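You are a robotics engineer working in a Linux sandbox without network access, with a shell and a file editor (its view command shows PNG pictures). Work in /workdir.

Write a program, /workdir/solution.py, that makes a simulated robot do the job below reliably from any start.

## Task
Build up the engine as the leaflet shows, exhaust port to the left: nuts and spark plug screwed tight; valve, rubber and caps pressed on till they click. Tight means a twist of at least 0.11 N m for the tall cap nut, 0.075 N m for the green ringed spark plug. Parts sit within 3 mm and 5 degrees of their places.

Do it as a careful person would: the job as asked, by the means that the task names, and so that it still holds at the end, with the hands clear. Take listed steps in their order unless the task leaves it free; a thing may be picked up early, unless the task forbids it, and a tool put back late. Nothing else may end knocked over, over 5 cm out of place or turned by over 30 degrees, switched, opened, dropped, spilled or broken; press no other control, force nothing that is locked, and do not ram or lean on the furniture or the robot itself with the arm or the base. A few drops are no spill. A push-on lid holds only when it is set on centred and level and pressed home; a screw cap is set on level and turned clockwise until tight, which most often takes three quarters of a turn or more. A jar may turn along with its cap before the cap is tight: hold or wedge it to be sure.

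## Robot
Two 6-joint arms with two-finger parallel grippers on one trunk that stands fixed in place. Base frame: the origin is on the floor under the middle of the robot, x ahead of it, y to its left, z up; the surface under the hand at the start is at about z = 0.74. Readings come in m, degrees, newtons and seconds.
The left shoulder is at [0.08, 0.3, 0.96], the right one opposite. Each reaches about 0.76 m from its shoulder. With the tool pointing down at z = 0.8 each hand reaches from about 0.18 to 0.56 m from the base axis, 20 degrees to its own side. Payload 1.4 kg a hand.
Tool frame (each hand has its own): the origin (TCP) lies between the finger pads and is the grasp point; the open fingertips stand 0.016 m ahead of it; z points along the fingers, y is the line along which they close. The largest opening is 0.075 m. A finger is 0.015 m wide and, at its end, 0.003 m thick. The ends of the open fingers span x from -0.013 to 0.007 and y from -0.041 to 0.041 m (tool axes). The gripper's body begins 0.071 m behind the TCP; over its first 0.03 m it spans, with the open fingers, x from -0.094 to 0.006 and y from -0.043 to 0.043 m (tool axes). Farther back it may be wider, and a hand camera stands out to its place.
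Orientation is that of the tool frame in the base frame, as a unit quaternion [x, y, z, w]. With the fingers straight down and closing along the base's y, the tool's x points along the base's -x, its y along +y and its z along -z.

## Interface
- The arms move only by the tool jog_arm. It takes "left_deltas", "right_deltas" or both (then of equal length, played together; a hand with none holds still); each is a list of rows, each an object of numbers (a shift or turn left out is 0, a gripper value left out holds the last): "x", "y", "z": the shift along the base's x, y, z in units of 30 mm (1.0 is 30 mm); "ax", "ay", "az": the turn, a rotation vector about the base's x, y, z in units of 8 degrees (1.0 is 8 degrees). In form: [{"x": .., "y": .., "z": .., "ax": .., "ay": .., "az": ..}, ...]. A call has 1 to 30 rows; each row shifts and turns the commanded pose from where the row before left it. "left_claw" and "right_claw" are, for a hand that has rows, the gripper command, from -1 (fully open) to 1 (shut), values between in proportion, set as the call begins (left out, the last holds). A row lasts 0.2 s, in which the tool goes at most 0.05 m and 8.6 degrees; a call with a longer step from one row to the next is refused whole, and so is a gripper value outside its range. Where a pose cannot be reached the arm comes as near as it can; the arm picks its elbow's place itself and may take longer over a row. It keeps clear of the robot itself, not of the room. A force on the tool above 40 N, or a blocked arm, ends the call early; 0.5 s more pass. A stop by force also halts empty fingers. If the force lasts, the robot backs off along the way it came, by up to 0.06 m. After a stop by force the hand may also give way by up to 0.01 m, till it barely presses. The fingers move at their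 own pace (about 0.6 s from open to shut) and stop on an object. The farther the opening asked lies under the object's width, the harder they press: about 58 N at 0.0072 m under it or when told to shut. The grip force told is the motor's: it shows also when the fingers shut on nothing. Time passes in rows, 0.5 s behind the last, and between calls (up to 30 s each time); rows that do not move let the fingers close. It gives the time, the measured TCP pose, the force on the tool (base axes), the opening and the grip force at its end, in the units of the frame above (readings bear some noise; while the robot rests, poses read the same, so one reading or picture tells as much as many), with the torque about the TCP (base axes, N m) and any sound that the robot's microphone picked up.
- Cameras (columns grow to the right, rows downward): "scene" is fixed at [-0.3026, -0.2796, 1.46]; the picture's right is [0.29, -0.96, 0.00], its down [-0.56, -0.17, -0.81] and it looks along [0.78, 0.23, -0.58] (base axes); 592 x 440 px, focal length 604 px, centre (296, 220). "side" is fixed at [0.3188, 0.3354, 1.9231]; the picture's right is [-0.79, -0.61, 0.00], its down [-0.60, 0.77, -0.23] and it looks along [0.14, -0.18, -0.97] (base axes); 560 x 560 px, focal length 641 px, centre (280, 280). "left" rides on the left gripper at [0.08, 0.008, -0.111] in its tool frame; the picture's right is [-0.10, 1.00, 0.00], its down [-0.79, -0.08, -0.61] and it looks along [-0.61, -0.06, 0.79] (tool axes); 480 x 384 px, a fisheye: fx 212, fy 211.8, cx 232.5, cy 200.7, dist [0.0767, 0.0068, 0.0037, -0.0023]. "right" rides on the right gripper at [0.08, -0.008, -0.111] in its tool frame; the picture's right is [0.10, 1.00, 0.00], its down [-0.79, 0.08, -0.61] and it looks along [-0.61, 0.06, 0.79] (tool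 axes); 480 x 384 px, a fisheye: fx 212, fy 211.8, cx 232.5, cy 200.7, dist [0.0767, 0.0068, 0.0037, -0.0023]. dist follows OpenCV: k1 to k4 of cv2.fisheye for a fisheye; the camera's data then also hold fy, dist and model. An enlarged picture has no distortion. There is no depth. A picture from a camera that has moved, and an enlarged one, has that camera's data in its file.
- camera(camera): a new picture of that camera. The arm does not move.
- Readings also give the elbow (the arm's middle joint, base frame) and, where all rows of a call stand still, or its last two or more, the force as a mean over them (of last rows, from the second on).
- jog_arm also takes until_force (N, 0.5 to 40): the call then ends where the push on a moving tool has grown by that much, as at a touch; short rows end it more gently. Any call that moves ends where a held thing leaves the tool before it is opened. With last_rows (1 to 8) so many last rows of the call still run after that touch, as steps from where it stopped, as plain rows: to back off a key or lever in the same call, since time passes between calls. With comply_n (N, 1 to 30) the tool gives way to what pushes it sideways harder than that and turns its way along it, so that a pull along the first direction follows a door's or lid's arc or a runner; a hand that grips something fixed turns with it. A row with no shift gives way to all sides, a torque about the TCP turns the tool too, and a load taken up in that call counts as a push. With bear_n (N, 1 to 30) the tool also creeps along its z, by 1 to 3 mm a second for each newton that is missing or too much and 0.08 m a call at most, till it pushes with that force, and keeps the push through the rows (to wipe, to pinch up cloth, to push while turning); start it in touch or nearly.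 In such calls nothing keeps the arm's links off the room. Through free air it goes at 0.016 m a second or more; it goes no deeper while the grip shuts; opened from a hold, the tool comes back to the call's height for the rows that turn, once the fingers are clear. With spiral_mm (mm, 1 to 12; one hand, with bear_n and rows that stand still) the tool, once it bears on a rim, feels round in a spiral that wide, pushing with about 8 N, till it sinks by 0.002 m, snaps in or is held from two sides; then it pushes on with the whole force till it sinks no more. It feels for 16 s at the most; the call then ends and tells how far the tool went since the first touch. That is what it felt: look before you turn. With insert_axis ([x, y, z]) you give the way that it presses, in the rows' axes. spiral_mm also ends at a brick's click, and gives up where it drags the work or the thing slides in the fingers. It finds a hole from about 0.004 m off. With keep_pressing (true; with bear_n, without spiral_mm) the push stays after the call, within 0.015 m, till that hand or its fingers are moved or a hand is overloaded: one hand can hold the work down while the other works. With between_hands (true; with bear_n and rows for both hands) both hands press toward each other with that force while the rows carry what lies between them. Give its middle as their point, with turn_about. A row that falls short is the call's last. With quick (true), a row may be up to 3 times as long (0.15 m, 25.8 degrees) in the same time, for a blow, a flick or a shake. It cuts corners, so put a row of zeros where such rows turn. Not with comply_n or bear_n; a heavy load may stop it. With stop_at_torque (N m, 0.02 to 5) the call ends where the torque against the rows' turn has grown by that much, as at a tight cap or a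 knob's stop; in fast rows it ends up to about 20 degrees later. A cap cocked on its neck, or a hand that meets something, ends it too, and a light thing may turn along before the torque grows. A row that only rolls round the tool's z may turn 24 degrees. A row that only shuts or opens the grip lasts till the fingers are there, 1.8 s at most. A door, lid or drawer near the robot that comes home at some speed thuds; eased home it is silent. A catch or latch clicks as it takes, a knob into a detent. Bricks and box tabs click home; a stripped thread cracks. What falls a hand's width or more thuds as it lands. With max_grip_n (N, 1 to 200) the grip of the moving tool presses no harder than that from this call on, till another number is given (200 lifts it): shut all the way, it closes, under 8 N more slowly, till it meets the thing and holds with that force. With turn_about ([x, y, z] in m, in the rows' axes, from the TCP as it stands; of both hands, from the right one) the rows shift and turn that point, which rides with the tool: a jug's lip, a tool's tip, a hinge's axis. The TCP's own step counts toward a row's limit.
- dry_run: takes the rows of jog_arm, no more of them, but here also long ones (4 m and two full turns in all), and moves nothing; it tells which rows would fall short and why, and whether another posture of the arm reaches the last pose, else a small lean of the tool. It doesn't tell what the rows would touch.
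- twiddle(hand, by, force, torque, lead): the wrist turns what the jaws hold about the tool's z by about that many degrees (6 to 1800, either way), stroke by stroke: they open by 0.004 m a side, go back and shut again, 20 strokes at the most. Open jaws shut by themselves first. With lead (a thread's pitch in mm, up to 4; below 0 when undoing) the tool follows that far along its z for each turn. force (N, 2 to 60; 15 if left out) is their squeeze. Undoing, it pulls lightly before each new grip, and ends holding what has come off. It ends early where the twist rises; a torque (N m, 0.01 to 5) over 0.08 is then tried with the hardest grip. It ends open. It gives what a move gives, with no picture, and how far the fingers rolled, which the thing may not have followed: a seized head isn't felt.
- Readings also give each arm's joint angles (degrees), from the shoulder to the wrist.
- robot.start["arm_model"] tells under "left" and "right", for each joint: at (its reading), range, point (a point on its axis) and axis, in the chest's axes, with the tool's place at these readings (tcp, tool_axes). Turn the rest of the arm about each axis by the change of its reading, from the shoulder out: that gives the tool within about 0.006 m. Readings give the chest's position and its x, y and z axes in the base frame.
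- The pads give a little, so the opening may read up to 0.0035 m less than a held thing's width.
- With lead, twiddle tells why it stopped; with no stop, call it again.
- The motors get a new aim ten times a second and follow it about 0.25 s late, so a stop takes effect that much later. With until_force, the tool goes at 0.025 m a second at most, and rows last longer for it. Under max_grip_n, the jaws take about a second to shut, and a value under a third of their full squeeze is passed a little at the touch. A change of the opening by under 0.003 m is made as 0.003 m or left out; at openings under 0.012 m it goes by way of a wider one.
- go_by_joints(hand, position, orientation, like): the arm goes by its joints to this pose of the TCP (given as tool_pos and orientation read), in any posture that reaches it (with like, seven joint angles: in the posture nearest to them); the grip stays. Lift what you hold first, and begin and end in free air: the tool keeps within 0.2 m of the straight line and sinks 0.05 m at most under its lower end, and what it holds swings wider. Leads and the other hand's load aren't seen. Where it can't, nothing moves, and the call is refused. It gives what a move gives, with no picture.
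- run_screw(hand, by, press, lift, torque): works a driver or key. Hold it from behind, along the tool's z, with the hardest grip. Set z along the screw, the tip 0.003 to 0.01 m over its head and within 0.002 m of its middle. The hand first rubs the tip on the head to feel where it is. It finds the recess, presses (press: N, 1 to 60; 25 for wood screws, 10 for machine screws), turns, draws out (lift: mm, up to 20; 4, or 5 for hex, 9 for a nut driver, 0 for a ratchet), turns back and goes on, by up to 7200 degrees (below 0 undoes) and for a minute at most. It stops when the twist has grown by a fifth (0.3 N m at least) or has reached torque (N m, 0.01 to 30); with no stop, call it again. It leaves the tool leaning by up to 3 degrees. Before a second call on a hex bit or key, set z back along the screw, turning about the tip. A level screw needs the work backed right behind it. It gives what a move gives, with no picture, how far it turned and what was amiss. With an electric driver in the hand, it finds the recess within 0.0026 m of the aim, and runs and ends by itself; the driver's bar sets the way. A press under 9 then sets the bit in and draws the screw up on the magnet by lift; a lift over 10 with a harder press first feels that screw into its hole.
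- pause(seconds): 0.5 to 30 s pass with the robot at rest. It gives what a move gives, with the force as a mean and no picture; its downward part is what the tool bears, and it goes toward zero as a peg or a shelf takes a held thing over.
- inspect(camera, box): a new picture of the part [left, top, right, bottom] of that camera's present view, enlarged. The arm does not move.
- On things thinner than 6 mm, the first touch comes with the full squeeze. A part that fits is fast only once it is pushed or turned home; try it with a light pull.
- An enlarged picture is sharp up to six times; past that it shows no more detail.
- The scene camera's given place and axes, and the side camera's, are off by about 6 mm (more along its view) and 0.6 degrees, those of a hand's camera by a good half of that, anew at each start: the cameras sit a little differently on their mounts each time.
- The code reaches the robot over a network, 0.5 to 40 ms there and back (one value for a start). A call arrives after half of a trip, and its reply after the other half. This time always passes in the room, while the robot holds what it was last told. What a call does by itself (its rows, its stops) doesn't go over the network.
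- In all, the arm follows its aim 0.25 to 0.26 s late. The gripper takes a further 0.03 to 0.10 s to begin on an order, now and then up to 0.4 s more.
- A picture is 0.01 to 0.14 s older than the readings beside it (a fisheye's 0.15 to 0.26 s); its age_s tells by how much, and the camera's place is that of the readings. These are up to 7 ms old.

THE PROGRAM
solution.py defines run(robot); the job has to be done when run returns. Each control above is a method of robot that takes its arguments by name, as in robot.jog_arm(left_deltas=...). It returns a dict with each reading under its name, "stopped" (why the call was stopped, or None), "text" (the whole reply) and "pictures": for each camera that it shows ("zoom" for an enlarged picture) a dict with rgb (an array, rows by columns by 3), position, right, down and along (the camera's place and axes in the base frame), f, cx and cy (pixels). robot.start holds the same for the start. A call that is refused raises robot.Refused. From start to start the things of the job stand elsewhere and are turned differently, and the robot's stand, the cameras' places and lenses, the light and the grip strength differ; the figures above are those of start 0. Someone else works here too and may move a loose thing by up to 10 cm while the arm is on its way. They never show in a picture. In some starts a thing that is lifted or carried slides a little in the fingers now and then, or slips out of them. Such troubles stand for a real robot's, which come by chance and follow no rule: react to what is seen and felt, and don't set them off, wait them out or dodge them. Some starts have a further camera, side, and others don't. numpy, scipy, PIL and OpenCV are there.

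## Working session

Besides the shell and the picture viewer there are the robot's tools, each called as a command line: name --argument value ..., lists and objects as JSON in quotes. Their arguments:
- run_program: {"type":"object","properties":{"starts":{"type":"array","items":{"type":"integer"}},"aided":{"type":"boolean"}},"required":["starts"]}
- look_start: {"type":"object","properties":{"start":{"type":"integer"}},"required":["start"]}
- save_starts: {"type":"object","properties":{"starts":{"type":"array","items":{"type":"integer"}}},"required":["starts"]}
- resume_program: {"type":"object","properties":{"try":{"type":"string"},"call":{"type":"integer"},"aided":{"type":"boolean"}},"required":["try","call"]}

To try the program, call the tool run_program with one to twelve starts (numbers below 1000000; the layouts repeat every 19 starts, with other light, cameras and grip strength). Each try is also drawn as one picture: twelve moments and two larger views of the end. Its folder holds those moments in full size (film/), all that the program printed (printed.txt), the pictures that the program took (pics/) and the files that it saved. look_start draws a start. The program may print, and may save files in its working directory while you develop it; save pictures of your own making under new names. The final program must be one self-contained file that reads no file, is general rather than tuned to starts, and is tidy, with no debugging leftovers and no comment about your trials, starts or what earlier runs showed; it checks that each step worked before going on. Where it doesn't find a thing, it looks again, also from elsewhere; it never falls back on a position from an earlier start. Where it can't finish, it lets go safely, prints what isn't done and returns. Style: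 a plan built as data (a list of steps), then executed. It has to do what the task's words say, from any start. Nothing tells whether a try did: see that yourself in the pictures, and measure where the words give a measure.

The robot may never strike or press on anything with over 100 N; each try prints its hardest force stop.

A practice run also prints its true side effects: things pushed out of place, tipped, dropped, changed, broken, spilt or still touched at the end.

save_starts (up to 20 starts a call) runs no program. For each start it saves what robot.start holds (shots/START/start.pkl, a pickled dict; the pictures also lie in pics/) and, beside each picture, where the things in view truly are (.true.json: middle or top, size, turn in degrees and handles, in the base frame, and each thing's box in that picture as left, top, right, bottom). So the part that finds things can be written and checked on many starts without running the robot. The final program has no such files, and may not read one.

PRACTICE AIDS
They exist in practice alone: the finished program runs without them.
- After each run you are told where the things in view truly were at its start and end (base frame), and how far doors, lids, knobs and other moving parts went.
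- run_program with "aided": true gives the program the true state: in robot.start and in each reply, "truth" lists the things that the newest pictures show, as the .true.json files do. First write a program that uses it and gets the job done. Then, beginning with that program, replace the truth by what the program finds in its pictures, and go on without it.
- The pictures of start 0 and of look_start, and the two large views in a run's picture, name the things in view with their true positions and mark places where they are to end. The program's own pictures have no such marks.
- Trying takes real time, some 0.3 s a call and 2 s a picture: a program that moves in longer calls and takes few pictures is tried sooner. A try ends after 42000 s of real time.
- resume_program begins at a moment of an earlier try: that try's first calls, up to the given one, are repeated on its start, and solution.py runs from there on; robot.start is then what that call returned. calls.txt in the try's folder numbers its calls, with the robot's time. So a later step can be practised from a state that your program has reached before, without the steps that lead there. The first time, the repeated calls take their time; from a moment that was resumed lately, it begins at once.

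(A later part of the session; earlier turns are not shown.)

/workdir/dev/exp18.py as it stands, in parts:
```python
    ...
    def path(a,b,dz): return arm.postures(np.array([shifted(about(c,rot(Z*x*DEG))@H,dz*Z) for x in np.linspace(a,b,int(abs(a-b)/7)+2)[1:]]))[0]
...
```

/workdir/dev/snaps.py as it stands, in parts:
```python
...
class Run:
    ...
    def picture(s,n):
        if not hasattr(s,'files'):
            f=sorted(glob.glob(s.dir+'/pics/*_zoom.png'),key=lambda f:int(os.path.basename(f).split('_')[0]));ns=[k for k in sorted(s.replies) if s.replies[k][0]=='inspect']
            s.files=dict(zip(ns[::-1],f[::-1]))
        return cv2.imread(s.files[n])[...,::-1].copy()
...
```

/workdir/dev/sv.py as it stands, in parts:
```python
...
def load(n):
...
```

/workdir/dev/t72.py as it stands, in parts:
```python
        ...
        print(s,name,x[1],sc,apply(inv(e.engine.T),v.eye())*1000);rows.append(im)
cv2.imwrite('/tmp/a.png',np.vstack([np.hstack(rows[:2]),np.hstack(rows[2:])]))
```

run_program --starts '[123,127,130,132,133,135,138,143,153,155,158,160]' --aided false

```text
start 123: the program ran to its end; ended at 3248 s after 2073 calls; force stops 0; side effects: none; picture: runs/087_start123/film.png
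truly, at the start (base frame, m): base gasket middle [0.32, 0.125, 0.755], turned -105.0 degrees; copper head gasket middle [0.351, 0.241, 0.755], turned -105.0 degrees; finned barrel middle [0.511, 0.103, 0.777], turned 93.0 degrees; cylinder head middle [0.511, 0.3, 0.756], turned -16.0 degrees; hollow dowel middle [0.662, 0.052, 0.748], turned -68.0 degrees; hollow dowel middle [0.408, -0.37, 0.748], turned -119.0 degrees; thick washer middle [0.308, -0.025, 0.756], turned -90.0 degrees; thick washer middle [0.308, -0.075, 0.756], turned -90.0 degrees; thick washer middle [0.308, -0.125, 0.756], turned -90.0 degrees; thick washer middle [0.308, -0.175, 0.756], turned -90.0 degrees; tall cap nut middle [0.392, -0.057, 0.752], turned 65.0 degrees; tall cap nut middle [0.405, -0.104, 0.747], turned -170.0 degrees; tall cap nut middle [0.35, -0.125, 0.761], turned -90.0 degrees; tall cap nut middle [0.293, -0.274, 0.747], turned -171.0 degrees; green ringed spark plug middle [0.586, -0.253, 0.75], turned -114.0 degrees; plug cap middle [0.474, -0.322, 0.75], turned -133.0 degrees
truly, at the end (base frame, m): base gasket middle [0.489, -0.09, 0.833], turned 89.0 degrees; copper head gasket middle [0.49, -0.089, 0.898], turned -90.0 degrees; finned barrel middle [0.49, -0.079, 0.86], turned -90.0 degrees; cylinder head middle [0.49, -0.091, 0.915], turned -90.0 degrees; hollow dowel middle [0.519, -0.119, 0.835], turned -44.0 degrees; thick washer middle [0.519, -0.06, 0.912], turned -66.0 degrees; thick washer middle [0.461, -0.119, 0.912], turned -64.0 degrees; thick washer middle [0.519, -0.119, 0.912], turned -76.0 degrees; thick washer middle [0.461, -0.06, 0.912], turned -29.0 degrees; tall cap nut middle [0.519, -0.061, 0.926], turned 9.0 degrees; tall cap nut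 middle [0.461, -0.119, 0.926], turned -172.0 degrees; tall cap nut middle [0.519, -0.119, 0.926], turned -93.0 degrees; tall cap nut middle [0.461, -0.061, 0.926], turned 121.0 degrees; green ringed spark plug middle [0.49, -0.091, 0.934], turned -180.0 degrees; plug cap middle [0.49, -0.091, 0.962], turned 136.0 degrees; reed valve middle [0.49, -0.176, 0.824], turned 90.0 degrees
The engine is built up.

start 127: the program ran to its end; ended at 3497 s after 2222 calls; force stops 0; side effects: none; picture: runs/087_start127/film.png
truly, at the start (base frame, m): base gasket middle [0.304, 0.174, 0.755], turned -77.0 degrees; copper head gasket middle [0.276, 0.291, 0.755], turned -77.0 degrees; finned barrel middle [0.466, 0.135, 0.777], turned 27.0 degrees; cylinder head middle [0.418, 0.378, 0.756], turned 168.0 degrees; hollow dowel middle [0.606, 0.166, 0.748], turned -130.0 degrees; hollow dowel middle [0.214, -0.06, 0.748], turned 166.0 degrees; thick washer middle [0.258, 0.025, 0.756], turned -90.0 degrees; thick washer middle [0.258, -0.025, 0.756], turned -90.0 degrees; thick washer middle [0.258, -0.075, 0.756], turned -90.0 degrees; thick washer middle [0.258, -0.125, 0.756], turned -90.0 degrees; tall cap nut middle [0.367, 0.064, 0.747], turned -84.0 degrees; tall cap nut middle [0.356, -0.118, 0.747], turned -4.0 degrees; tall cap nut middle [0.333, -0.152, 0.754], turned -129.0 degrees; tall cap nut middle [0.224, -0.168, 0.751], turned -77.0 degrees; green ringed spark plug middle [0.481, -0.411, 0.771], turned -129.0 degrees; plug cap middle [0.632, -0.34, 0.75], turned 157.0 degrees
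truly, at the end (base frame, m): base gasket middle [0.44, -0.04, 0.833], turned -90.0 degrees; copper head gasket middle [0.439, -0.04, 0.898], turned 180.0 degrees; finned barrel middle [0.44, -0.029, 0.86], turned -90.0 degrees; cylinder head middle [0.44, -0.04, 0.915], turned 90.0 degrees; hollow dowel middle [0.411, -0.011, 0.835], turned -124.0 degrees; thick washer middle [0.469, -0.011, 0.912], turned -138.0 degrees; thick washer middle [0.41, -0.069, 0.912], turned -145.0 degrees; thick washer middle [0.469, -0.069, 0.912], turned -132.0 degrees; thick washer middle [0.411, -0.01, 0.912], turned -7.0 degrees; tall cap nut middle [0.411, -0.011, 0.926], turned -112.0 degrees; tall cap nut middle [0.411, -0.069, 0.926], turned 56.0 degrees; tall cap nut middle [0.469, -0.069, 0.926], turned 138.0 degrees; tall cap nut middle [0.469, -0.011, 0.926], turned 59.0 degrees; green ringed spark plug middle [0.44, -0.04, 0.934], turned -60.0 degrees; plug cap middle [0.44, -0.04, 0.962], turned 150.0 degrees; reed valve middle [0.44, -0.126, 0.824], turned -90.0 degrees
oil cap: the oil cap is not where it was
The engine is built up.

start 130: the program ran to its end; ended at 4043 s after 2625 calls; force stops 0; side effects: none; picture: runs/087_start130/film.png
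truly, at the start (base frame, m): base gasket middle [0.28, 0.164, 0.755], turned -97.0 degrees; copper head gasket middle [0.296, 0.283, 0.755], turned -97.0 degrees; finned barrel middle [0.44, 0.126, 0.777], turned 118.0 degrees; cylinder head middle [0.441, 0.286, 0.756], turned -80.0 degrees; hollow dowel middle [0.488, 0.005, 0.754], turned -15.0 degrees; hollow dowel middle [0.213, 0.069, 0.748], turned 175.0 degrees; thick washer middle [0.258, 0.025, 0.756], turned -90.0 degrees; thick washer middle [0.258, -0.025, 0.756], turned -90.0 degrees; thick washer middle [0.258, -0.075, 0.756], turned -90.0 degrees; thick washer middle [0.258, -0.125, 0.756], turned -90.0 degrees; tall cap nut middle [0.346, 0.045, 0.747], turned -179.0 degrees; tall cap nut middle [0.346, -0.067, 0.746], turned -166.0 degrees; tall cap nut middle [0.298, -0.101, 0.754], turned 91.0 degrees; tall cap nut middle [0.328, -0.135, 0.754], turned 5.0 degrees; green ringed spark plug middle [0.529, -0.198, 0.753], turned 0.0 degrees; plug cap middle [0.306, -0.273, 0.75], turned 166.0 degrees
truly, at the end (base frame, m): base gasket middle [0.44, -0.04, 0.833], turned 91.0 degrees; copper head gasket middle [0.44, -0.04, 0.898], turned 179.0 degrees; finned barrel middle [0.44, -0.029, 0.86], turned -90.0 degrees; cylinder head middle [0.44, -0.041, 0.915], turned -90.0 degrees; hollow dowel middle [0.411, -0.011, 0.835], turned 62.0 degrees; hollow dowel middle [0.469, -0.069, 0.835], turned 102.0 degrees; thick washer middle [0.469, -0.011, 0.912], turned -142.0 degrees; thick washer middle [0.411, -0.069, 0.912], turned -78.0 degrees; thick washer middle [0.469, -0.069, 0.912], turned -108.0 degrees; thick washer middle [0.411, -0.011, 0.912], turned -77.0 degrees; tall cap nut middle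 [0.469, -0.011, 0.926], turned 133.0 degrees; tall cap nut middle [0.469, -0.069, 0.926], turned -86.0 degrees; tall cap nut middle [0.411, -0.069, 0.926], turned 126.0 degrees; tall cap nut middle [0.411, -0.011, 0.926], turned -178.0 degrees; green ringed spark plug middle [0.44, -0.041, 0.934], turned -135.0 degrees; plug cap middle [0.44, -0.041, 0.962], turned 120.0 degrees
head gasket: the right arm was stopped: stopped in row 9 (right hand): the arm was blocked; the commanded pose is now the measured one
head gasket: the right arm was stopped: stopped in row 4 (right hand): the held thing left the tool; the commanded pose is now the measured one
washer: the fingers have missed the washer
washer: the fingers have missed the washer
The engine is built up.

start 132: the program ran to its end; ended at 3482 s after 2126 calls; force stops 0; side effects: none; picture: runs/087_start132/film.png
truly, at the start (base frame, m): base gasket middle [0.352, 0.232, 0.755], turned -79.0 degrees; copper head gasket middle [0.33, 0.349, 0.755], turned -79.0 degrees; finned barrel middle [0.641, -0.035, 0.777], turned -178.0 degrees; cylinder head middle [0.481, 0.403, 0.756], turned 16.0 degrees; hollow dowel middle [0.352, 0.037, 0.756], turned -62.0 degrees; thick washer middle [0.308, 0.075, 0.756], turned -90.0 degrees; thick washer middle [0.308, 0.025, 0.756], turned -90.0 degrees; thick washer middle [0.308, -0.025, 0.756], turned -90.0 degrees; thick washer middle [0.308, -0.075, 0.756], turned -90.0 degrees; tall cap nut middle [0.383, 0.042, 0.754], turned -104.0 degrees; tall cap nut middle [0.249, 0.004, 0.747], turned 149.0 degrees; tall cap nut middle [0.346, -0.243, 0.747], turned 138.0 degrees; tall cap nut middle [0.42, -0.093, 0.753], turned -128.0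 degrees; green ringed spark plug middle [0.477, -0.233, 0.749], turned 71.0 degrees; plug cap middle [0.559, -0.224, 0.75], turned -36.0 degrees; reed valve middle [0.711, -0.244, 0.762], turned 76.0 degrees
truly, at the end (base frame, m): base gasket middle [0.49, 0.01, 0.833], turned -90.0 degrees; copper head gasket middle [0.49, 0.01, 0.898], turned 180.0 degrees; finned barrel middle [0.49, 0.021, 0.86], turned -90.0 degrees; cylinder head middle [0.49, 0.01, 0.915], turned -90.0 degrees; hollow dowel middle [0.519, -0.019, 0.835], turned -52.0 degrees; thick washer middle [0.461, 0.039, 0.912], turned -118.0 degrees; thick washer middle [0.519, 0.039, 0.912], turned -118.0 degrees; thick washer middle [0.519, -0.019, 0.912], turned -77.0 degrees; thick washer middle [0.46, -0.019, 0.912], turned -39.0 degrees; tall cap nut middle [0.519, -0.019, 0.926], turned 136.0 degrees; tall cap nut middle [0.461, -0.019, 0.926], turned 132.0 degrees; tall cap nut middle [0.461, 0.039, 0.926], turned 139.0 degrees; tall cap nut middle [0.519, 0.039, 0.926], turned 135.0 degrees; green ringed spark plug middle [0.49, 0.01, 0.934], turned -165.0 degrees; plug cap middle [0.49, 0.01, 0.962], turned -6.0 degrees; reed valve middle [0.49, -0.076, 0.824], turned 90.0 degrees
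The engine is built up.

start 133: the program ran to its end; ended at 3522 s after 2231 calls; force stops 0; side effects: none; picture: runs/087_start133/film.png
truly, at the start (base frame, m): base gasket middle [0.546, 0.226, 0.755], turned -135.0 degrees; copper head gasket middle [0.631, 0.312, 0.755], turned -135.0 degrees; finned barrel middle [0.677, 0.128, 0.777], turned -108.0 degrees; cylinder head middle [0.797, 0.244, 0.756], turned -70.0 degrees; hollow dowel middle [0.549, 0.329, 0.748], turned 131.0 degrees; thick washer middle [0.412, 0.118, 0.756], turned -135.0 degrees; thick washer middle [0.377, 0.083, 0.756], turned -135.0 degrees; thick washer middle [0.342, 0.047, 0.756], turned -135.0 degrees; thick washer middle [0.306, 0.012, 0.756], turned -135.0 degrees; tall cap nut middle [0.446, 0.052, 0.754], turned 167.0 degrees; tall cap nut middle [0.337, 0.097, 0.747], turned -22.0 degrees; tall cap nut middle [0.412, 0.011, 0.754], turned 81.0 degrees; tall cap nut middle [0.253, -0.034, 0.752], turned -47.0 degrees; green ringed spark plug middle [0.323, -0.139, 0.757], turned -135.0 degrees; plug cap middle [0.477, -0.206, 0.75], turned 31.0 degrees; reed valve middle [0.439, -0.369, 0.762], turned -157.0 degrees
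truly, at the end (base frame, m): base gasket middle [0.495, -0.057, 0.833], turned 135.0 degrees; copper head gasket middle [0.495, -0.057, 0.898], turned 134.0 degrees; finned barrel middle [0.503, -0.049, 0.86], turned -135.0 degrees; cylinder head middle [0.495, -0.057, 0.915], turned -136.0 degrees; hollow dowel middle [0.495, -0.098, 0.835], turned 143.0 degrees; thick washer middle [0.536, -0.057, 0.912], turned -62.0 degrees; thick washer middle [0.454, -0.057, 0.912], turned -66.0 degrees; thick washer middle [0.495, -0.098, 0.912], turned -68.0 degrees; thick washer middle [0.495, -0.015, 0.912], turned 148.0 degrees; tall cap nut middle [0.495, -0.016, 0.926], turned 90.0 degrees; tall cap nut middle [0.454, -0.057, 0.926], turned 141.0 degrees; tall cap nut middle [0.495, -0.098, 0.926], turned 118.0 degrees; tall cap nut middle [0.536, -0.057, 0.926], turned -165.0 degrees; green ringed spark plug middle [0.495, -0.057, 0.934], turned -134.0 degrees; plug cap middle [0.495, -0.057, 0.962], turned 173.0 degrees; reed valve middle [0.434, -0.117, 0.824], turned -135.0 degrees
The engine is built up.

start 135: the program ran to its end; ended at 3702 s after 2447 calls; force stops 0; side effects: none; picture: runs/087_start135/film.png
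truly, at the start (base frame, m): base gasket middle [0.362, 0.07, 0.755], turned -90.0 degrees; copper head gasket middle [0.362, 0.19, 0.755], turned -90.0 degrees; finned barrel middle [0.56, -0.003, 0.777], turned -106.0 degrees; cylinder head middle [0.535, 0.171, 0.756], turned 133.0 degrees; hollow dowel middle [0.435, 0.264, 0.748], turned -134.0 degrees; thick washer middle [0.358, -0.075, 0.756], turned -90.0 degrees; thick washer middle [0.358, -0.125, 0.756], turned -90.0 degrees; thick washer middle [0.358, -0.175, 0.756], turned -90.0 degrees; thick washer middle [0.358, -0.225, 0.756], turned -90.0 degrees; tall cap nut middle [0.316, -0.056, 0.747], turned -10.0 degrees; tall cap nut middle [0.443, -0.1, 0.751], turned 112.0 degrees; tall cap nut middle [0.455, -0.188, 0.747], turned 177.0 degrees; tall cap nut middle [0.307, -0.313, 0.747], turned 61.0 degrees; green ringed spark plug middle [0.506, -0.37, 0.75], turned -115.0 degrees; plug cap middle [0.708, -0.264, 0.75], turned 58.0 degrees; reed valve middle [0.548, -0.42, 0.755], turned -79.0 degrees
truly, at the end (base frame, m): base gasket middle [0.54, -0.14, 0.833], turned -89.0 degrees; copper head gasket middle [0.54, -0.14, 0.898], turned -90.0 degrees; finned barrel middle [0.54, -0.129, 0.86], turned -90.0 degrees; cylinder head middle [0.541, -0.139, 0.915], turned 90.0 degrees; hollow dowel middle [0.569, -0.169, 0.835], turned -101.0 degrees; thick washer middle [0.569, -0.11, 0.912], turned -58.0 degrees; thick washer middle [0.511, -0.168, 0.912], turned -6.0 degrees; thick washer middle [0.569, -0.168, 0.912], turned -104.0 degrees; thick washer middle [0.511, -0.11, 0.912], turned -6.0 degrees; tall cap nut middle [0.511, -0.111, 0.926], turned 64.0 degrees; tall cap nut middle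 [0.569, -0.111, 0.926], turned -172.0 degrees; tall cap nut middle [0.511, -0.169, 0.926], turned 169.0 degrees; tall cap nut middle [0.569, -0.169, 0.926], turned 121.0 degrees; green ringed spark plug middle [0.541, -0.139, 0.934], turned -59.0 degrees; plug cap middle [0.541, -0.139, 0.962], turned 155.0 degrees; reed valve middle [0.54, -0.226, 0.824], turned -90.0 degrees
dowel: the dowel is not where it was
The engine is built up.

start 138: the program ran to its end; ended at 3756 s after 2462 calls; force stops 1, the hardest at 40 N; side effects: none; picture: runs/087_start138/film.png
truly, at the start (base frame, m): base gasket middle [0.587, 0.174, 0.755], turned -144.0 degrees; copper head gasket middle [0.684, 0.245, 0.755], turned -144.0 degrees; finned barrel middle [0.633, -0.012, 0.777], turned -121.0 degrees; cylinder head middle [0.759, 0.124, 0.756], turned 81.0 degrees; hollow dowel middle [0.257, -0.061, 0.748], turned -103.0 degrees; hollow dowel middle [0.55, -0.25, 0.748], turned 63.0 degrees; thick washer middle [0.448, 0.083, 0.756], turned -135.0 degrees; thick washer middle [0.412, 0.047, 0.756], turned -135.0 degrees; thick washer middle [0.377, 0.012, 0.756], turned -135.0 degrees; thick washer middle [0.342, -0.023, 0.756], turned -135.0 degrees; tall cap nut middle [0.513, 0.073, 0.754], turned 154.0 degrees; tall cap nut middle [0.483, -0.014, 0.747], turned -33.0 degrees; tall cap nut middle [0.329, 0.041, 0.747], turned -77.0 degrees; tall cap nut middle [0.384, -0.076, 0.754], turned -83.0 degrees; green ringed spark plug middle [0.502, -0.309, 0.75], turned -168.0 degrees; plug cap middle [0.213, -0.22, 0.75], turned -144.0 degrees
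truly, at the end (base frame, m): base gasket middle [0.529, -0.092, 0.833], turned -135.0 degrees; copper head gasket middle [0.531, -0.091, 0.898], turned -135.0 degrees; finned barrel middle [0.538, -0.085, 0.86], turned -135.0 degrees; cylinder head middle [0.531, -0.092, 0.915], turned 45.0 degrees; hollow dowel middle [0.53, -0.051, 0.835], turned -83.0 degrees; hollow dowel middle [0.53, -0.133, 0.835], turned 55.0 degrees; thick washer middle [0.572, -0.092, 0.912], turned -70.0 degrees; thick washer middle [0.49, -0.092, 0.912], turned -62.0 degrees; thick washer middle [0.53, -0.132, 0.912], turned -47.0 degrees; thick washer middle [0.53, -0.05, 0.912], turned -71.0 degrees; tall cap nut middle [0.53, -0.051, 0.926], turned 18.0 degrees; tall cap nut middle [0.571, -0.092, 0.926], turned 24.0 degrees; tall cap nut middle [0.489, -0.092, 0.926], turned 48.0 degrees; tall cap nut middle [0.53, -0.133, 0.926], turned 35.0 degrees; green ringed spark plug middle [0.531, -0.092, 0.934], turned 137.0 degrees; plug cap middle [0.531, -0.092, 0.962], turned 178.0 degrees
head: the fingers have missed the head
head: the fingers have missed the head
The engine is built up.

start 143: the program ran to its end; ended at 3724 s after 2290 calls; force stops 0; side effects: none; picture: runs/087_start143/film.png
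truly, at the start (base frame, m): base gasket middle [0.351, 0.209, 0.755], turned -95.0 degrees; copper head gasket middle [0.361, 0.328, 0.755], turned -95.0 degrees; finned barrel middle [0.516, 0.255, 0.777], turned -121.0 degrees; cylinder head middle [0.448, 0.46, 0.756], turned 27.0 degrees; hollow dowel middle [0.497, 0.128, 0.748], turned 134.0 degrees; thick washer middle [0.308, 0.075, 0.756], turned -90.0 degrees; thick washer middle [0.308, 0.025, 0.756], turned -90.0 degrees; thick washer middle [0.308, -0.025, 0.756], turned -90.0 degrees; thick washer middle [0.308, -0.075, 0.756], turned -90.0 degrees; tall cap nut middle [0.273, 0.164, 0.747], turned -91.0 degrees; tall cap nut middle [0.247, 0.102, 0.747], turned 90.0 degrees; tall cap nut middle [0.337, 0.004, 0.754], turned -66.0 degrees; tall cap nut middle [0.274, -0.056, 0.751], turned -85.0 degrees; green ringed spark plug middle [0.425, -0.111, 0.756], turned 81.0 degrees; plug cap middle [0.429, -0.198, 0.75], turned -112.0 degrees; reed valve middle [0.6, -0.308, 0.762], turned 62.0 degrees
truly, at the end (base frame, m): base gasket middle [0.49, 0.01, 0.833], turned -90.0 degrees; copper head gasket middle [0.49, 0.01, 0.898], turned 89.0 degrees; finned barrel middle [0.49, 0.021, 0.86], turned -90.0 degrees; cylinder head middle [0.49, 0.011, 0.915], turned -90.0 degrees; hollow dowel middle [0.519, -0.019, 0.835], turned -173.0 degrees; thick washer middle [0.519, 0.039, 0.912], turned -115.0 degrees; thick washer middle [0.46, 0.039, 0.912], turned -30.0 degrees; thick washer middle [0.519, -0.018, 0.912], turned -108.0 degrees; thick washer middle [0.461, -0.019, 0.912], turned -61.0 degrees; tall cap nut middle [0.519, 0.039, 0.926], turned 57.0 degrees; tall cap nut middle [0.461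, -0.019, 0.926], turned 133.0 degrees; tall cap nut middle [0.519, -0.019, 0.926], turned 75.0 degrees; tall cap nut middle [0.461, 0.039, 0.926], turned 52.0 degrees; green ringed spark plug middle [0.49, 0.011, 0.934], turned -150.0 degrees; plug cap middle [0.49, 0.011, 0.962], turned 54.0 degrees; reed valve middle [0.49, -0.076, 0.824], turned 90.0 degrees
barrel: the barrel is not where it was
The engine is built up.

start 153: the program ran to its end; ended at 3578 s after 2275 calls; force stops 0; side effects: none; picture: runs/087_start153/film.png
truly, at the start (base frame, m): base gasket middle [0.28, 0.121, 0.755], turned -85.0 degrees; copper head gasket middle [0.269, 0.241, 0.755], turned -85.0 degrees; finned barrel middle [0.415, 0.088, 0.777], turned -66.0 degrees; cylinder head middle [0.431, 0.293, 0.756], turned -84.0 degrees; hollow dowel middle [0.527, -0.141, 0.748], turned -106.0 degrees; hollow dowel middle [0.515, -0.236, 0.748], turned 165.0 degrees; thick washer middle [0.2, -0.032, 0.756], turned -92.0 degrees; thick washer middle [0.199, -0.082, 0.756], turned -92.0 degrees; thick washer middle [0.197, -0.132, 0.756], turned -92.0 degrees; thick washer middle [0.196, -0.182, 0.756], turned -92.0 degrees; tall cap nut middle [0.31, 0.04, 0.747], turned -117.0 degrees; tall cap nut middle [0.268, -0.111, 0.754], turned 87.0 degrees; tall cap nut middle [0.33, -0.179, 0.753], turned 160.0 degrees; tall cap nut middle [0.238, -0.184, 0.761], turned -92.0 degrees; green ringed spark plug middle [0.359, -0.291, 0.751], turned -48.0 degrees; plug cap middle [0.526, -0.278, 0.75], turned -17.0 degrees
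truly, at the end (base frame, m): base gasket middle [0.389, -0.09, 0.833], turned 91.0 degrees; copper head gasket middle [0.39, -0.09, 0.898], turned 90.0 degrees; finned barrel middle [0.39, -0.08, 0.86], turned -90.0 degrees; cylinder head middle [0.391, -0.09, 0.915], turned -90.0 degrees; hollow dowel middle [0.419, -0.119, 0.835], turned -105.0 degrees; hollow dowel middle [0.361, -0.061, 0.835], turned 94.0 degrees; thick washer middle [0.42, -0.119, 0.912], turned 27.0 degrees; thick washer middle [0.362, -0.061, 0.912], turned 172.0 degrees; thick washer middle [0.419, -0.06, 0.912], turned 117.0 degrees; thick washer middle [0.361, -0.119, 0.912], turned 8.0 degrees; tall cap nut middle [0.361, -0.119, 0.926], turned 134.0 degrees; tall cap nut middle [0.419, -0.119, 0.926], turned 63.0 degrees; tall cap nut middle [0.419, -0.061, 0.926], turned 124.0 degrees; tall cap nut middle [0.361, -0.061, 0.926], turned -37.0 degrees; green ringed spark plug middle [0.391, -0.09, 0.934], turned -136.0 degrees; plug cap middle [0.391, -0.09, 0.962], turned 179.0 degrees
The engine is built up.

start 155: the program ran to its end; ended at 3675 s after 2301 calls; force stops 0; side effects: none; picture: runs/087_start155/film.png
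truly, at the start (base frame, m): base gasket middle [0.545, 0.183, 0.755], turned -135.0 degrees; copper head gasket middle [0.629, 0.268, 0.755], turned -135.0 degrees; finned barrel middle [0.611, 0.067, 0.777], turned 57.0 degrees; cylinder head middle [0.796, 0.238, 0.756], turned 16.0 degrees; hollow dowel middle [0.53, 0.286, 0.748], turned -59.0 degrees; hollow dowel middle [0.425, -0.334, 0.748], turned -166.0 degrees; thick washer middle [0.412, 0.118, 0.756], turned -135.0 degrees; thick washer middle [0.377, 0.083, 0.756], turned -135.0 degrees; thick washer middle [0.342, 0.047, 0.756], turned -135.0 degrees; thick washer middle [0.306, 0.012, 0.756], turned -135.0 degrees; tall cap nut middle [0.476, 0.084, 0.754], turned 12.0 degrees; tall cap nut middle [0.377, 0.161, 0.747], turned -179.0 degrees; tall cap nut middle [0.371, 0.018, 0.761], turned -135.0 degrees; tall cap nut middle [0.294, 0.071, 0.747], turned 97.0 degrees; green ringed spark plug middle [0.469, -0.172, 0.756], turned -149.0 degrees; plug cap middle [0.373, -0.232, 0.75], turned 113.0 degrees
truly, at the end (base frame, m): base gasket middle [0.494, -0.057, 0.833], turned -135.0 degrees; copper head gasket middle [0.495, -0.056, 0.898], turned -135.0 degrees; finned barrel middle [0.502, -0.049, 0.86], turned -135.0 degrees; cylinder head middle [0.496, -0.056, 0.915], turned 45.0 degrees; hollow dowel middle [0.495, -0.016, 0.835], turned -70.0 degrees; thick washer middle [0.536, -0.056, 0.912], turned -103.0 degrees; thick washer middle [0.454, -0.056, 0.912], turned -75.0 degrees; thick washer middle [0.495, -0.097, 0.912], turned -52.0 degrees; thick washer middle [0.495, -0.015, 0.912], turned 162.0 degrees; tall cap nut middle [0.495, -0.016, 0.926], turned 134.0 degrees;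 tall cap nut middle [0.536, -0.057, 0.926], turned 38.0 degrees; tall cap nut middle [0.495, -0.098, 0.926], turned -164.0 degrees; tall cap nut middle [0.454, -0.057, 0.926], turned 53.0 degrees; green ringed spark plug middle [0.496, -0.056, 0.934], turned -139.0 degrees; plug cap middle [0.496, -0.056, 0.962], turned 173.0 degrees; reed valve middle [0.434, -0.117, 0.824], turned 45.0 degrees
The engine is built up.

start 158: the program ran to its end; ended at 3541 s after 2215 calls; force stops 0; side effects: none; picture: runs/087_start158/film.png
truly, at the start (base frame, m): base gasket middle [0.515, 0.145, 0.755], turned -140.0 degrees; copper head gasket middle [0.606, 0.223, 0.755], turned -140.0 degrees; finned barrel middle [0.597, -0.013, 0.777], turned 123.0 degrees; cylinder head middle [0.759, 0.074, 0.756], turned -122.0 degrees; thick washer middle [0.412, 0.047, 0.756], turned -135.0 degrees; thick washer middle [0.377, 0.012, 0.756], turned -135.0 degrees; thick washer middle [0.342, -0.023, 0.756], turned -135.0 degrees; thick washer middle [0.306, -0.059, 0.756], turned -135.0 degrees; tall cap nut middle [0.442, 0.018, 0.761], turned -135.0 degrees; tall cap nut middle [0.407, -0.018, 0.761], turned -135.0 degrees; tall cap nut middle [0.371, -0.053, 0.761], turned -135.0 degrees; tall cap nut middle [0.287, -0.153, 0.747], turned 59.0 degrees; green ringed spark plug middle [0.266, -0.195, 0.75], turned 88.0 degrees; plug cap middle [0.522, -0.4, 0.75], turned -20.0 degrees; reed valve middle [0.553, -0.252, 0.762], turned -102.0 degrees; inlet rubber middle [0.468, -0.33, 0.755], turned 23.0 degrees
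truly, at the end (base frame, m): base gasket middle [0.494, -0.128, 0.833], turned -135.0 degrees; copper head gasket middle [0.496, -0.128, 0.898], turned -45.0 degrees; finned barrel middle [0.502, -0.12, 0.86], turned -135.0 degrees; cylinder head middle [0.495, -0.127, 0.915], turned -134.0 degrees; thick washer middle [0.536, -0.127, 0.912], turned -81.0 degrees; thick washer middle [0.454, -0.128, 0.912], turned -42.0 degrees; thick washer middle [0.496, -0.168, 0.912], turned -36.0 degrees; thick washer middle [0.495, -0.086, 0.912], turned 149.0 degrees; tall cap nut middle [0.536, -0.127, 0.926], turned -126.0 degrees; tall cap nut middle [0.495, -0.086, 0.926], turned -157.0 degrees; tall cap nut middle [0.495, -0.168, 0.926], turned -132.0 degrees; tall cap nut middle [0.454, -0.127, 0.926], turned 130.0 degrees; green ringed spark plug middle [0.495, -0.127, 0.934], turned -135.0 degrees; plug cap middle [0.495, -0.127, 0.962], turned -151.0 degrees; reed valve middle [0.434, -0.188, 0.824], turned -135.0 degrees; inlet rubber middle [0.434, -0.188, 0.851], turned 65.0 degrees
oil cap: a finger has landed on it
nut: the right arm was stopped: stopped in row 8 (right hand): the held thing left the tool; the commanded pose is now the measured one
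The engine is built up.

start 160: the program ran to its end; ended at 4328 s after 3003 calls; force stops 0; side effects: none; picture: runs/087_start160/film.png
truly, at the start (base frame, m): base gasket middle [0.35, 0.105, 0.755], turned -90.0 degrees; copper head gasket middle [0.35, 0.225, 0.755], turned -90.0 degrees; finned barrel middle [0.497, 0.145, 0.777], turned -171.0 degrees; cylinder head middle [0.499, 0.273, 0.756], turned 177.0 degrees; hollow dowel middle [0.404, 0.351, 0.748], turned -37.0 degrees; hollow dowel middle [0.309, -0.278, 0.748], turned -175.0 degrees; thick washer middle [0.308, -0.025, 0.756], turned -90.0 degrees; thick washer middle [0.308, -0.075, 0.756], turned -90.0 degrees; thick washer middle [0.308, -0.125, 0.756], turned -90.0 degrees; thick washer middle [0.308, -0.175, 0.756], turned -90.0 degrees; tall cap nut middle [0.375, 0.021, 0.754], turned 75.0 degrees; tall cap nut middle [0.383, -0.041, 0.754], turned 119.0 degrees; tall cap nut middle [0.399, -0.147, 0.746], turned 152.0 degrees; tall cap nut middle [0.277, -0.209, 0.746], turned -179.0 degrees; green ringed spark plug middle [0.396, -0.234, 0.749], turned 178.0 degrees; plug cap middle [0.372, -0.317, 0.75], turned -109.0 degrees
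truly, at the end (base frame, m): base gasket middle [0.49, -0.09, 0.833], turned -92.0 degrees; copper head gasket middle [0.49, -0.089, 0.898], turned -90.0 degrees; finned barrel middle [0.49, -0.079, 0.86], turned -90.0 degrees; cylinder head middle [0.49, -0.091, 0.915], turned -90.0 degrees; hollow dowel middle [0.461, -0.061, 0.835], turned -97.0 degrees; hollow dowel middle [0.519, -0.119, 0.835], turned -32.0 degrees; thick washer middle [0.46, -0.119, 0.912], turned -152.0 degrees; thick washer middle [0.519, -0.119, 0.912], turned -59.0 degrees; thick washer middle [0.519, -0.062, 0.912], turned -49.0 degrees; tall cap nut middle [0.461, -0.061, 0.926], turned 136.0 degrees; tall cap nut middle [0.519, -0.119, 0.926], turned 130.0 degrees; tall cap nut middle [0.519, -0.061, 0.926], turned -98.0 degrees; tall cap nut middle [0.461, -0.119, 0.926], turned 47.0 degrees; green ringed spark plug middle [0.49, -0.091, 0.934], turned -16.0 degrees; plug cap middle [0.49, -0.091, 0.962], turned -150.0 degrees; reed valve middle [0.49, -0.176, 0.824], turned -90.0 degrees
washer: the right arm cannot reach
washer: the washer cannot be made out over its seat
washer: the washer does not go on
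washer: no washer is to be found
washer: no washer is to be found
nut: the right arm was stopped: stopped in row 19 (right hand): the held thing left the tool; the commanded pose is now the measured one
The engine is built up.
```

```bash
cd /workdir
cd runs/087_start160; cat printed.txt; wc -l calls.txt; ls film | head -30; ls pics | wc -l; ls pics | sort -n | tail -4
```

```text
washer: the right arm cannot reach
washer: the washer cannot be made out over its seat
washer: the washer does not go on
washer: no washer is to be found
washer: no washer is to be found
nut: the right arm was stopped: stopped in row 19 (right hand): the held thing left the tool; the commanded pose is now the measured one
The engine is built up.
3003 calls.txt
00_0s.png
01_78s.png
02_217s.png
03_425s.png
04_842s.png
05_1155s.png
06_1425s.png
07_1948s.png
08_2659s.png
09_3275s.png
10_3826s.png
11_4328s.png
2714
3077_zoom.json
3077_zoom.png
3078_zoom.json
3078_zoom.png
```

View /workdir/runs/087_start160/film.png

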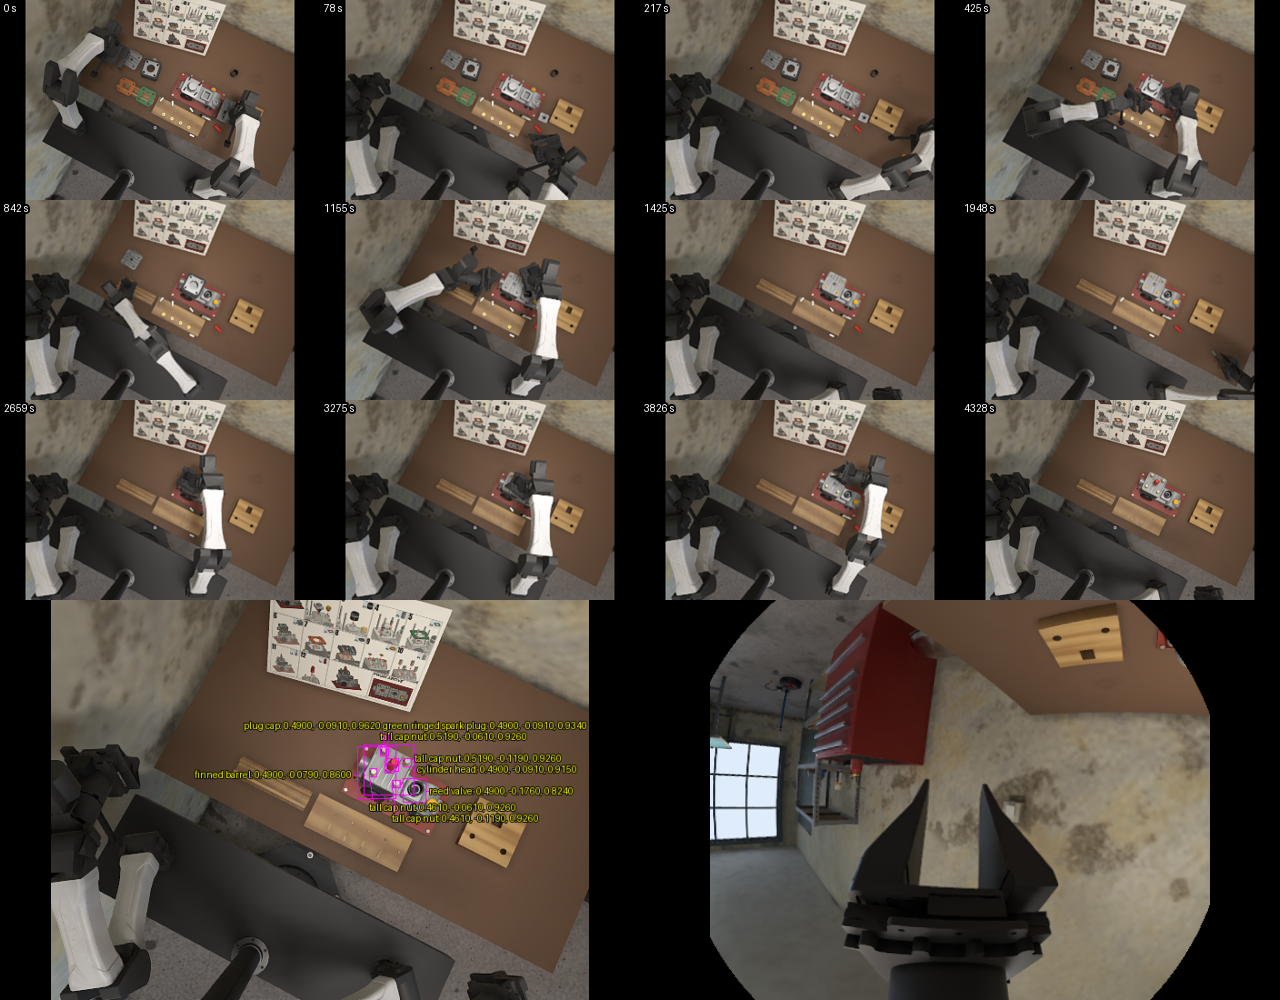

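```bash
cd /workdir/runs/087_start160; cat pics/3077_zoom.json | head -c 700; echo; python3 - <<'E'
import glob,json,os,numpy as np
calls=[l.split() for l in open('calls.txt')]
ins=[(int(c[0]),float(c[1])) for c in calls if c[-1]=='inspect']
f=sorted(glob.glob('pics/*_zoom.png'),key=lambda f:int(os.path.basename(f).split('_')[0]))
print(len(ins),len(f))
last=0
for (n,t),p in zip(ins[::-1],f[::-1]):
    pass
import pickle;pickle.dump([(n,t,p) for (n,t),p in zip(ins[::-1],f[::-1])][::-1],open('/tmp/p160.pkl','wb'))
P=pickle.load(open('/tmp/p160.pkl','rb'))
prev=0
for n,t,p in P:
    if t-prev>25 and 1000<t<2700: print(n,t,p,round(t-prev))
    prev=t
E
```

```text
{"position": [0.3649, -0.1778, 0.9905], "right": [-0.5485, 0.8358, -0.025], "down": [-0.0484, -0.0018, 0.9988], "along": [0.8348, 0.5491, 0.0413], "f": 258.8, "cx": 242.0, "cy": 400.7, "age_s": 0.187}
1353 1353
1823 2076.1 pics/1888_zoom.png 72
1847 2135.4 pics/1912_zoom.png 59
1873 2196.8 pics/1939_zoom.png 61
1898 2257.5 pics/1964_zoom.png 60
1921 2317.4 pics/1988_zoom.png 60
2090 2553.5 pics/2159_zoom.png 67
2115 2613.0 pics/2184_zoom.png 59
2140 2672.2 pics/2210_zoom.png 59
```

```bash
cd /workdir/runs/087_start160; cat > /workdir/dev/ps.py <<'E'
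"""sheet of a final-build run's pictures: ps.py RUN t0 t1 [every] [cols] [px] [minf]"""
import glob,json,os,sys,cv2,numpy as np
d='/workdir/runs/'+sys.argv[1];t0,t1=map(float,sys.argv[2:4]);a=list(map(int,sys.argv[4:]))+[1,8,190,0][len(sys.argv)-4:]
every,cols,px,minf=a
ins=[(int(c[0]),float(c[1])) for c in map(str.split,open(d+'/calls.txt')) if c[-1]=='inspect']
f=sorted(glob.glob(d+'/pics/*_zoom.png'),key=lambda f:int(os.path.basename(f).split('_')[0]))
P=[(n,t,p) for (n,t),p in zip(ins,f) if t0<=t<=t1 and json.load(open(p[:-3]+'json'))['f']>=minf][::every];ims=[]
for n,t,p in P:
    im=cv2.imread(p);im=(255*(im/255.)**(1/1.3)).astype(np.uint8);im=cv2.resize(im,(px,px),interpolation=cv2.INTER_AREA);cv2.putText(im,f'{n} {t:.0f}',(2,12),0,.42,(0,255,255),1);ims.append(im)
ims+=[ims[0]*0]*(-len(ims)%cols);print(len(P))
cv2.imwrite('/tmp/a.png',np.vstack([np.hstack(ims[k:k+cols]) for k in range(0,len(ims),cols)]))
E
python3 /workdir/dev/ps.py 087_start160 1040 1430 5 9 150 600
```

```text
28
```

View /tmp/a.png

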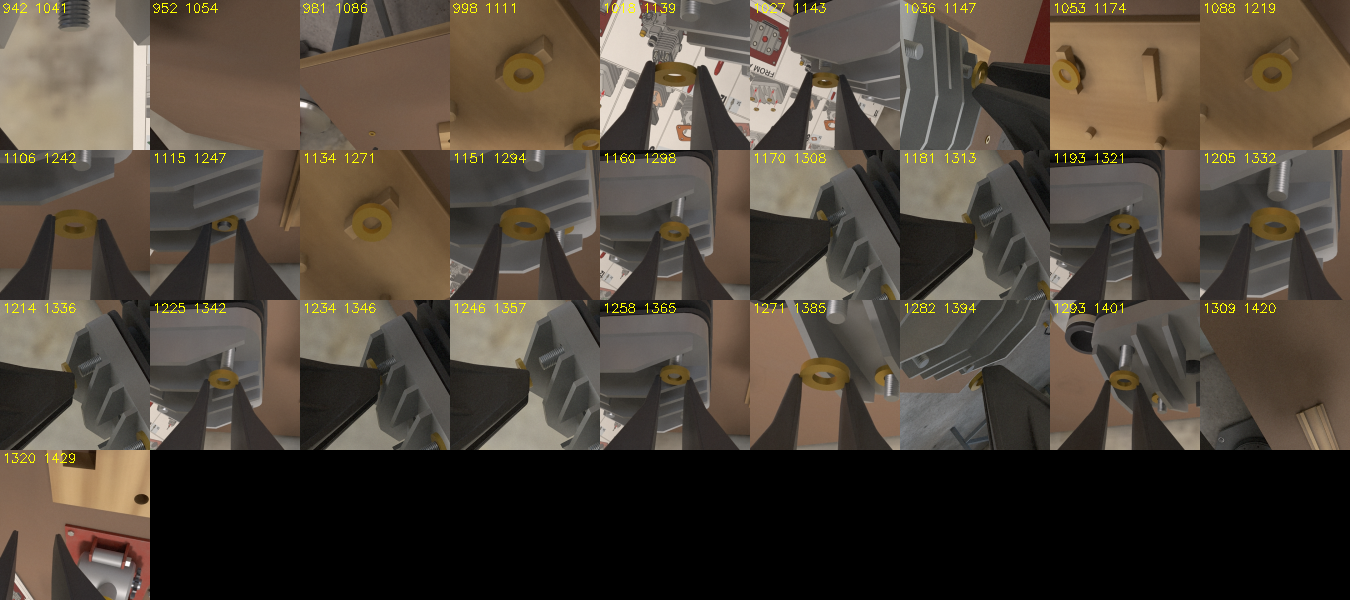

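```bash
cd /workdir/runs/087_start160; python3 /workdir/dev/ps.py 087_start160 1930 2080 2 9 150 500
```

```text
12
```

View /tmp/a.png

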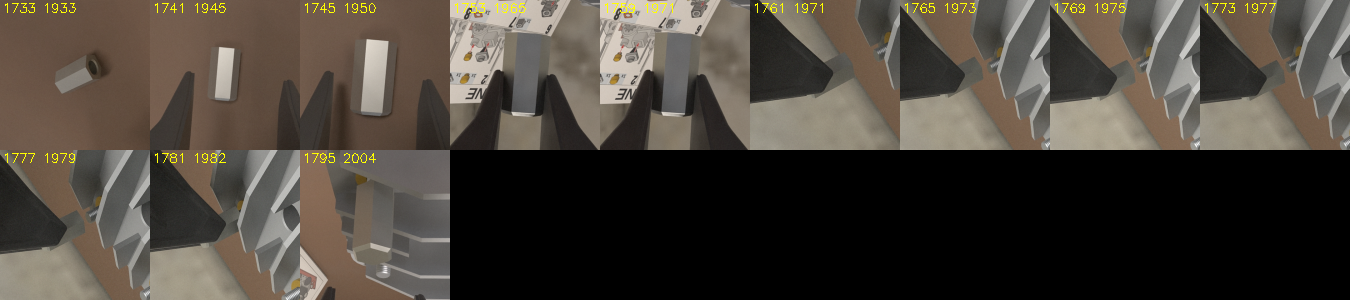

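```bash
cd /workdir/runs/087_start160; python3 /workdir/dev/ps.py 087_start160 1780 1932 2 9 150 0
```

```text
31
```

View /tmp/a.png

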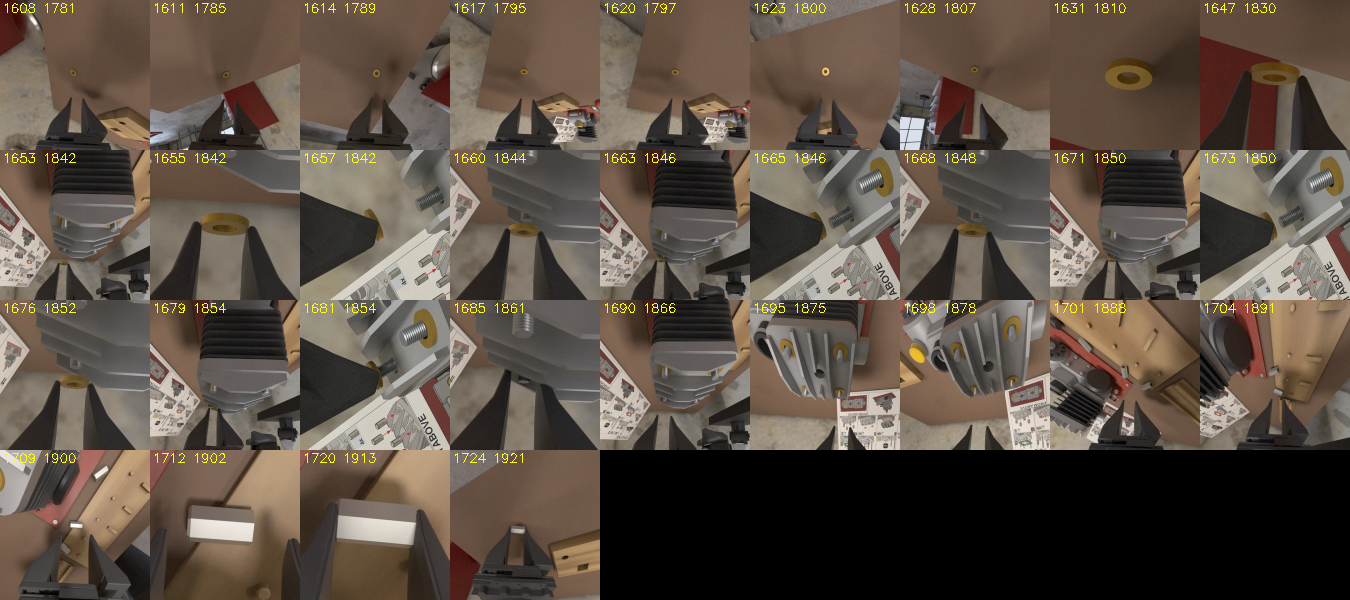

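```bash
cd /workdir/runs/087_start160; python3 - <<'E'
import pickle,cv2,json,numpy as np
P=pickle.load(open('/tmp/p160.pkl','rb'));d={n:(t,p) for n,t,p in P}
ims=[]
def add(n,mark=None):
    t,p=d[n];im=cv2.imread(p);im=(255*(im/255.)**(1/1.3)).astype(np.uint8)
    if mark is not None:
        u,v=mark;cv2.circle(im,(int(u),int(v)),45,(255,0,255),1)
    im=cv2.resize(im,(420,420));cv2.putText(im,f'{n} {t:.0f}',(2,14),0,.5,(0,255,255),1);ims.append(im)
add(1695);add(1698)
W=np.array([0.461,-0.061,0.912]);c=[]
for n,t,p in P:
    if t>3300:
        j=json.load(open(p[:-3]+'json'));v=W-j['position'];z=v@j['along'];u=j['cx']+j['f']*(v@j['right'])/z;w=j['cy']+j['f']*(v@j['down'])/z
        if z>0 and 60<u<420 and 60<w<420: c.append((n,t,j['f']/z,u,w,np.degrees(np.arctan2(-v[1],-v[0]))))
c=[x for x in c if x[2]>2500 and (abs(x[5])>90 or x[5]>45)]
print(len(c),[(x[0],round(x[5])) for x in c][::max(1,len(c)//20)])
for x in [c[int(k)] for k in np.linspace(0,len(c)-1,4)]: add(x[0],x[3:5])
cv2.imwrite('/tmp/a.png',np.vstack([np.hstack(ims[:3]),np.hstack(ims[3:6])]))
E
```

```text
2 [(2564, -153), (2839, -178)]
```

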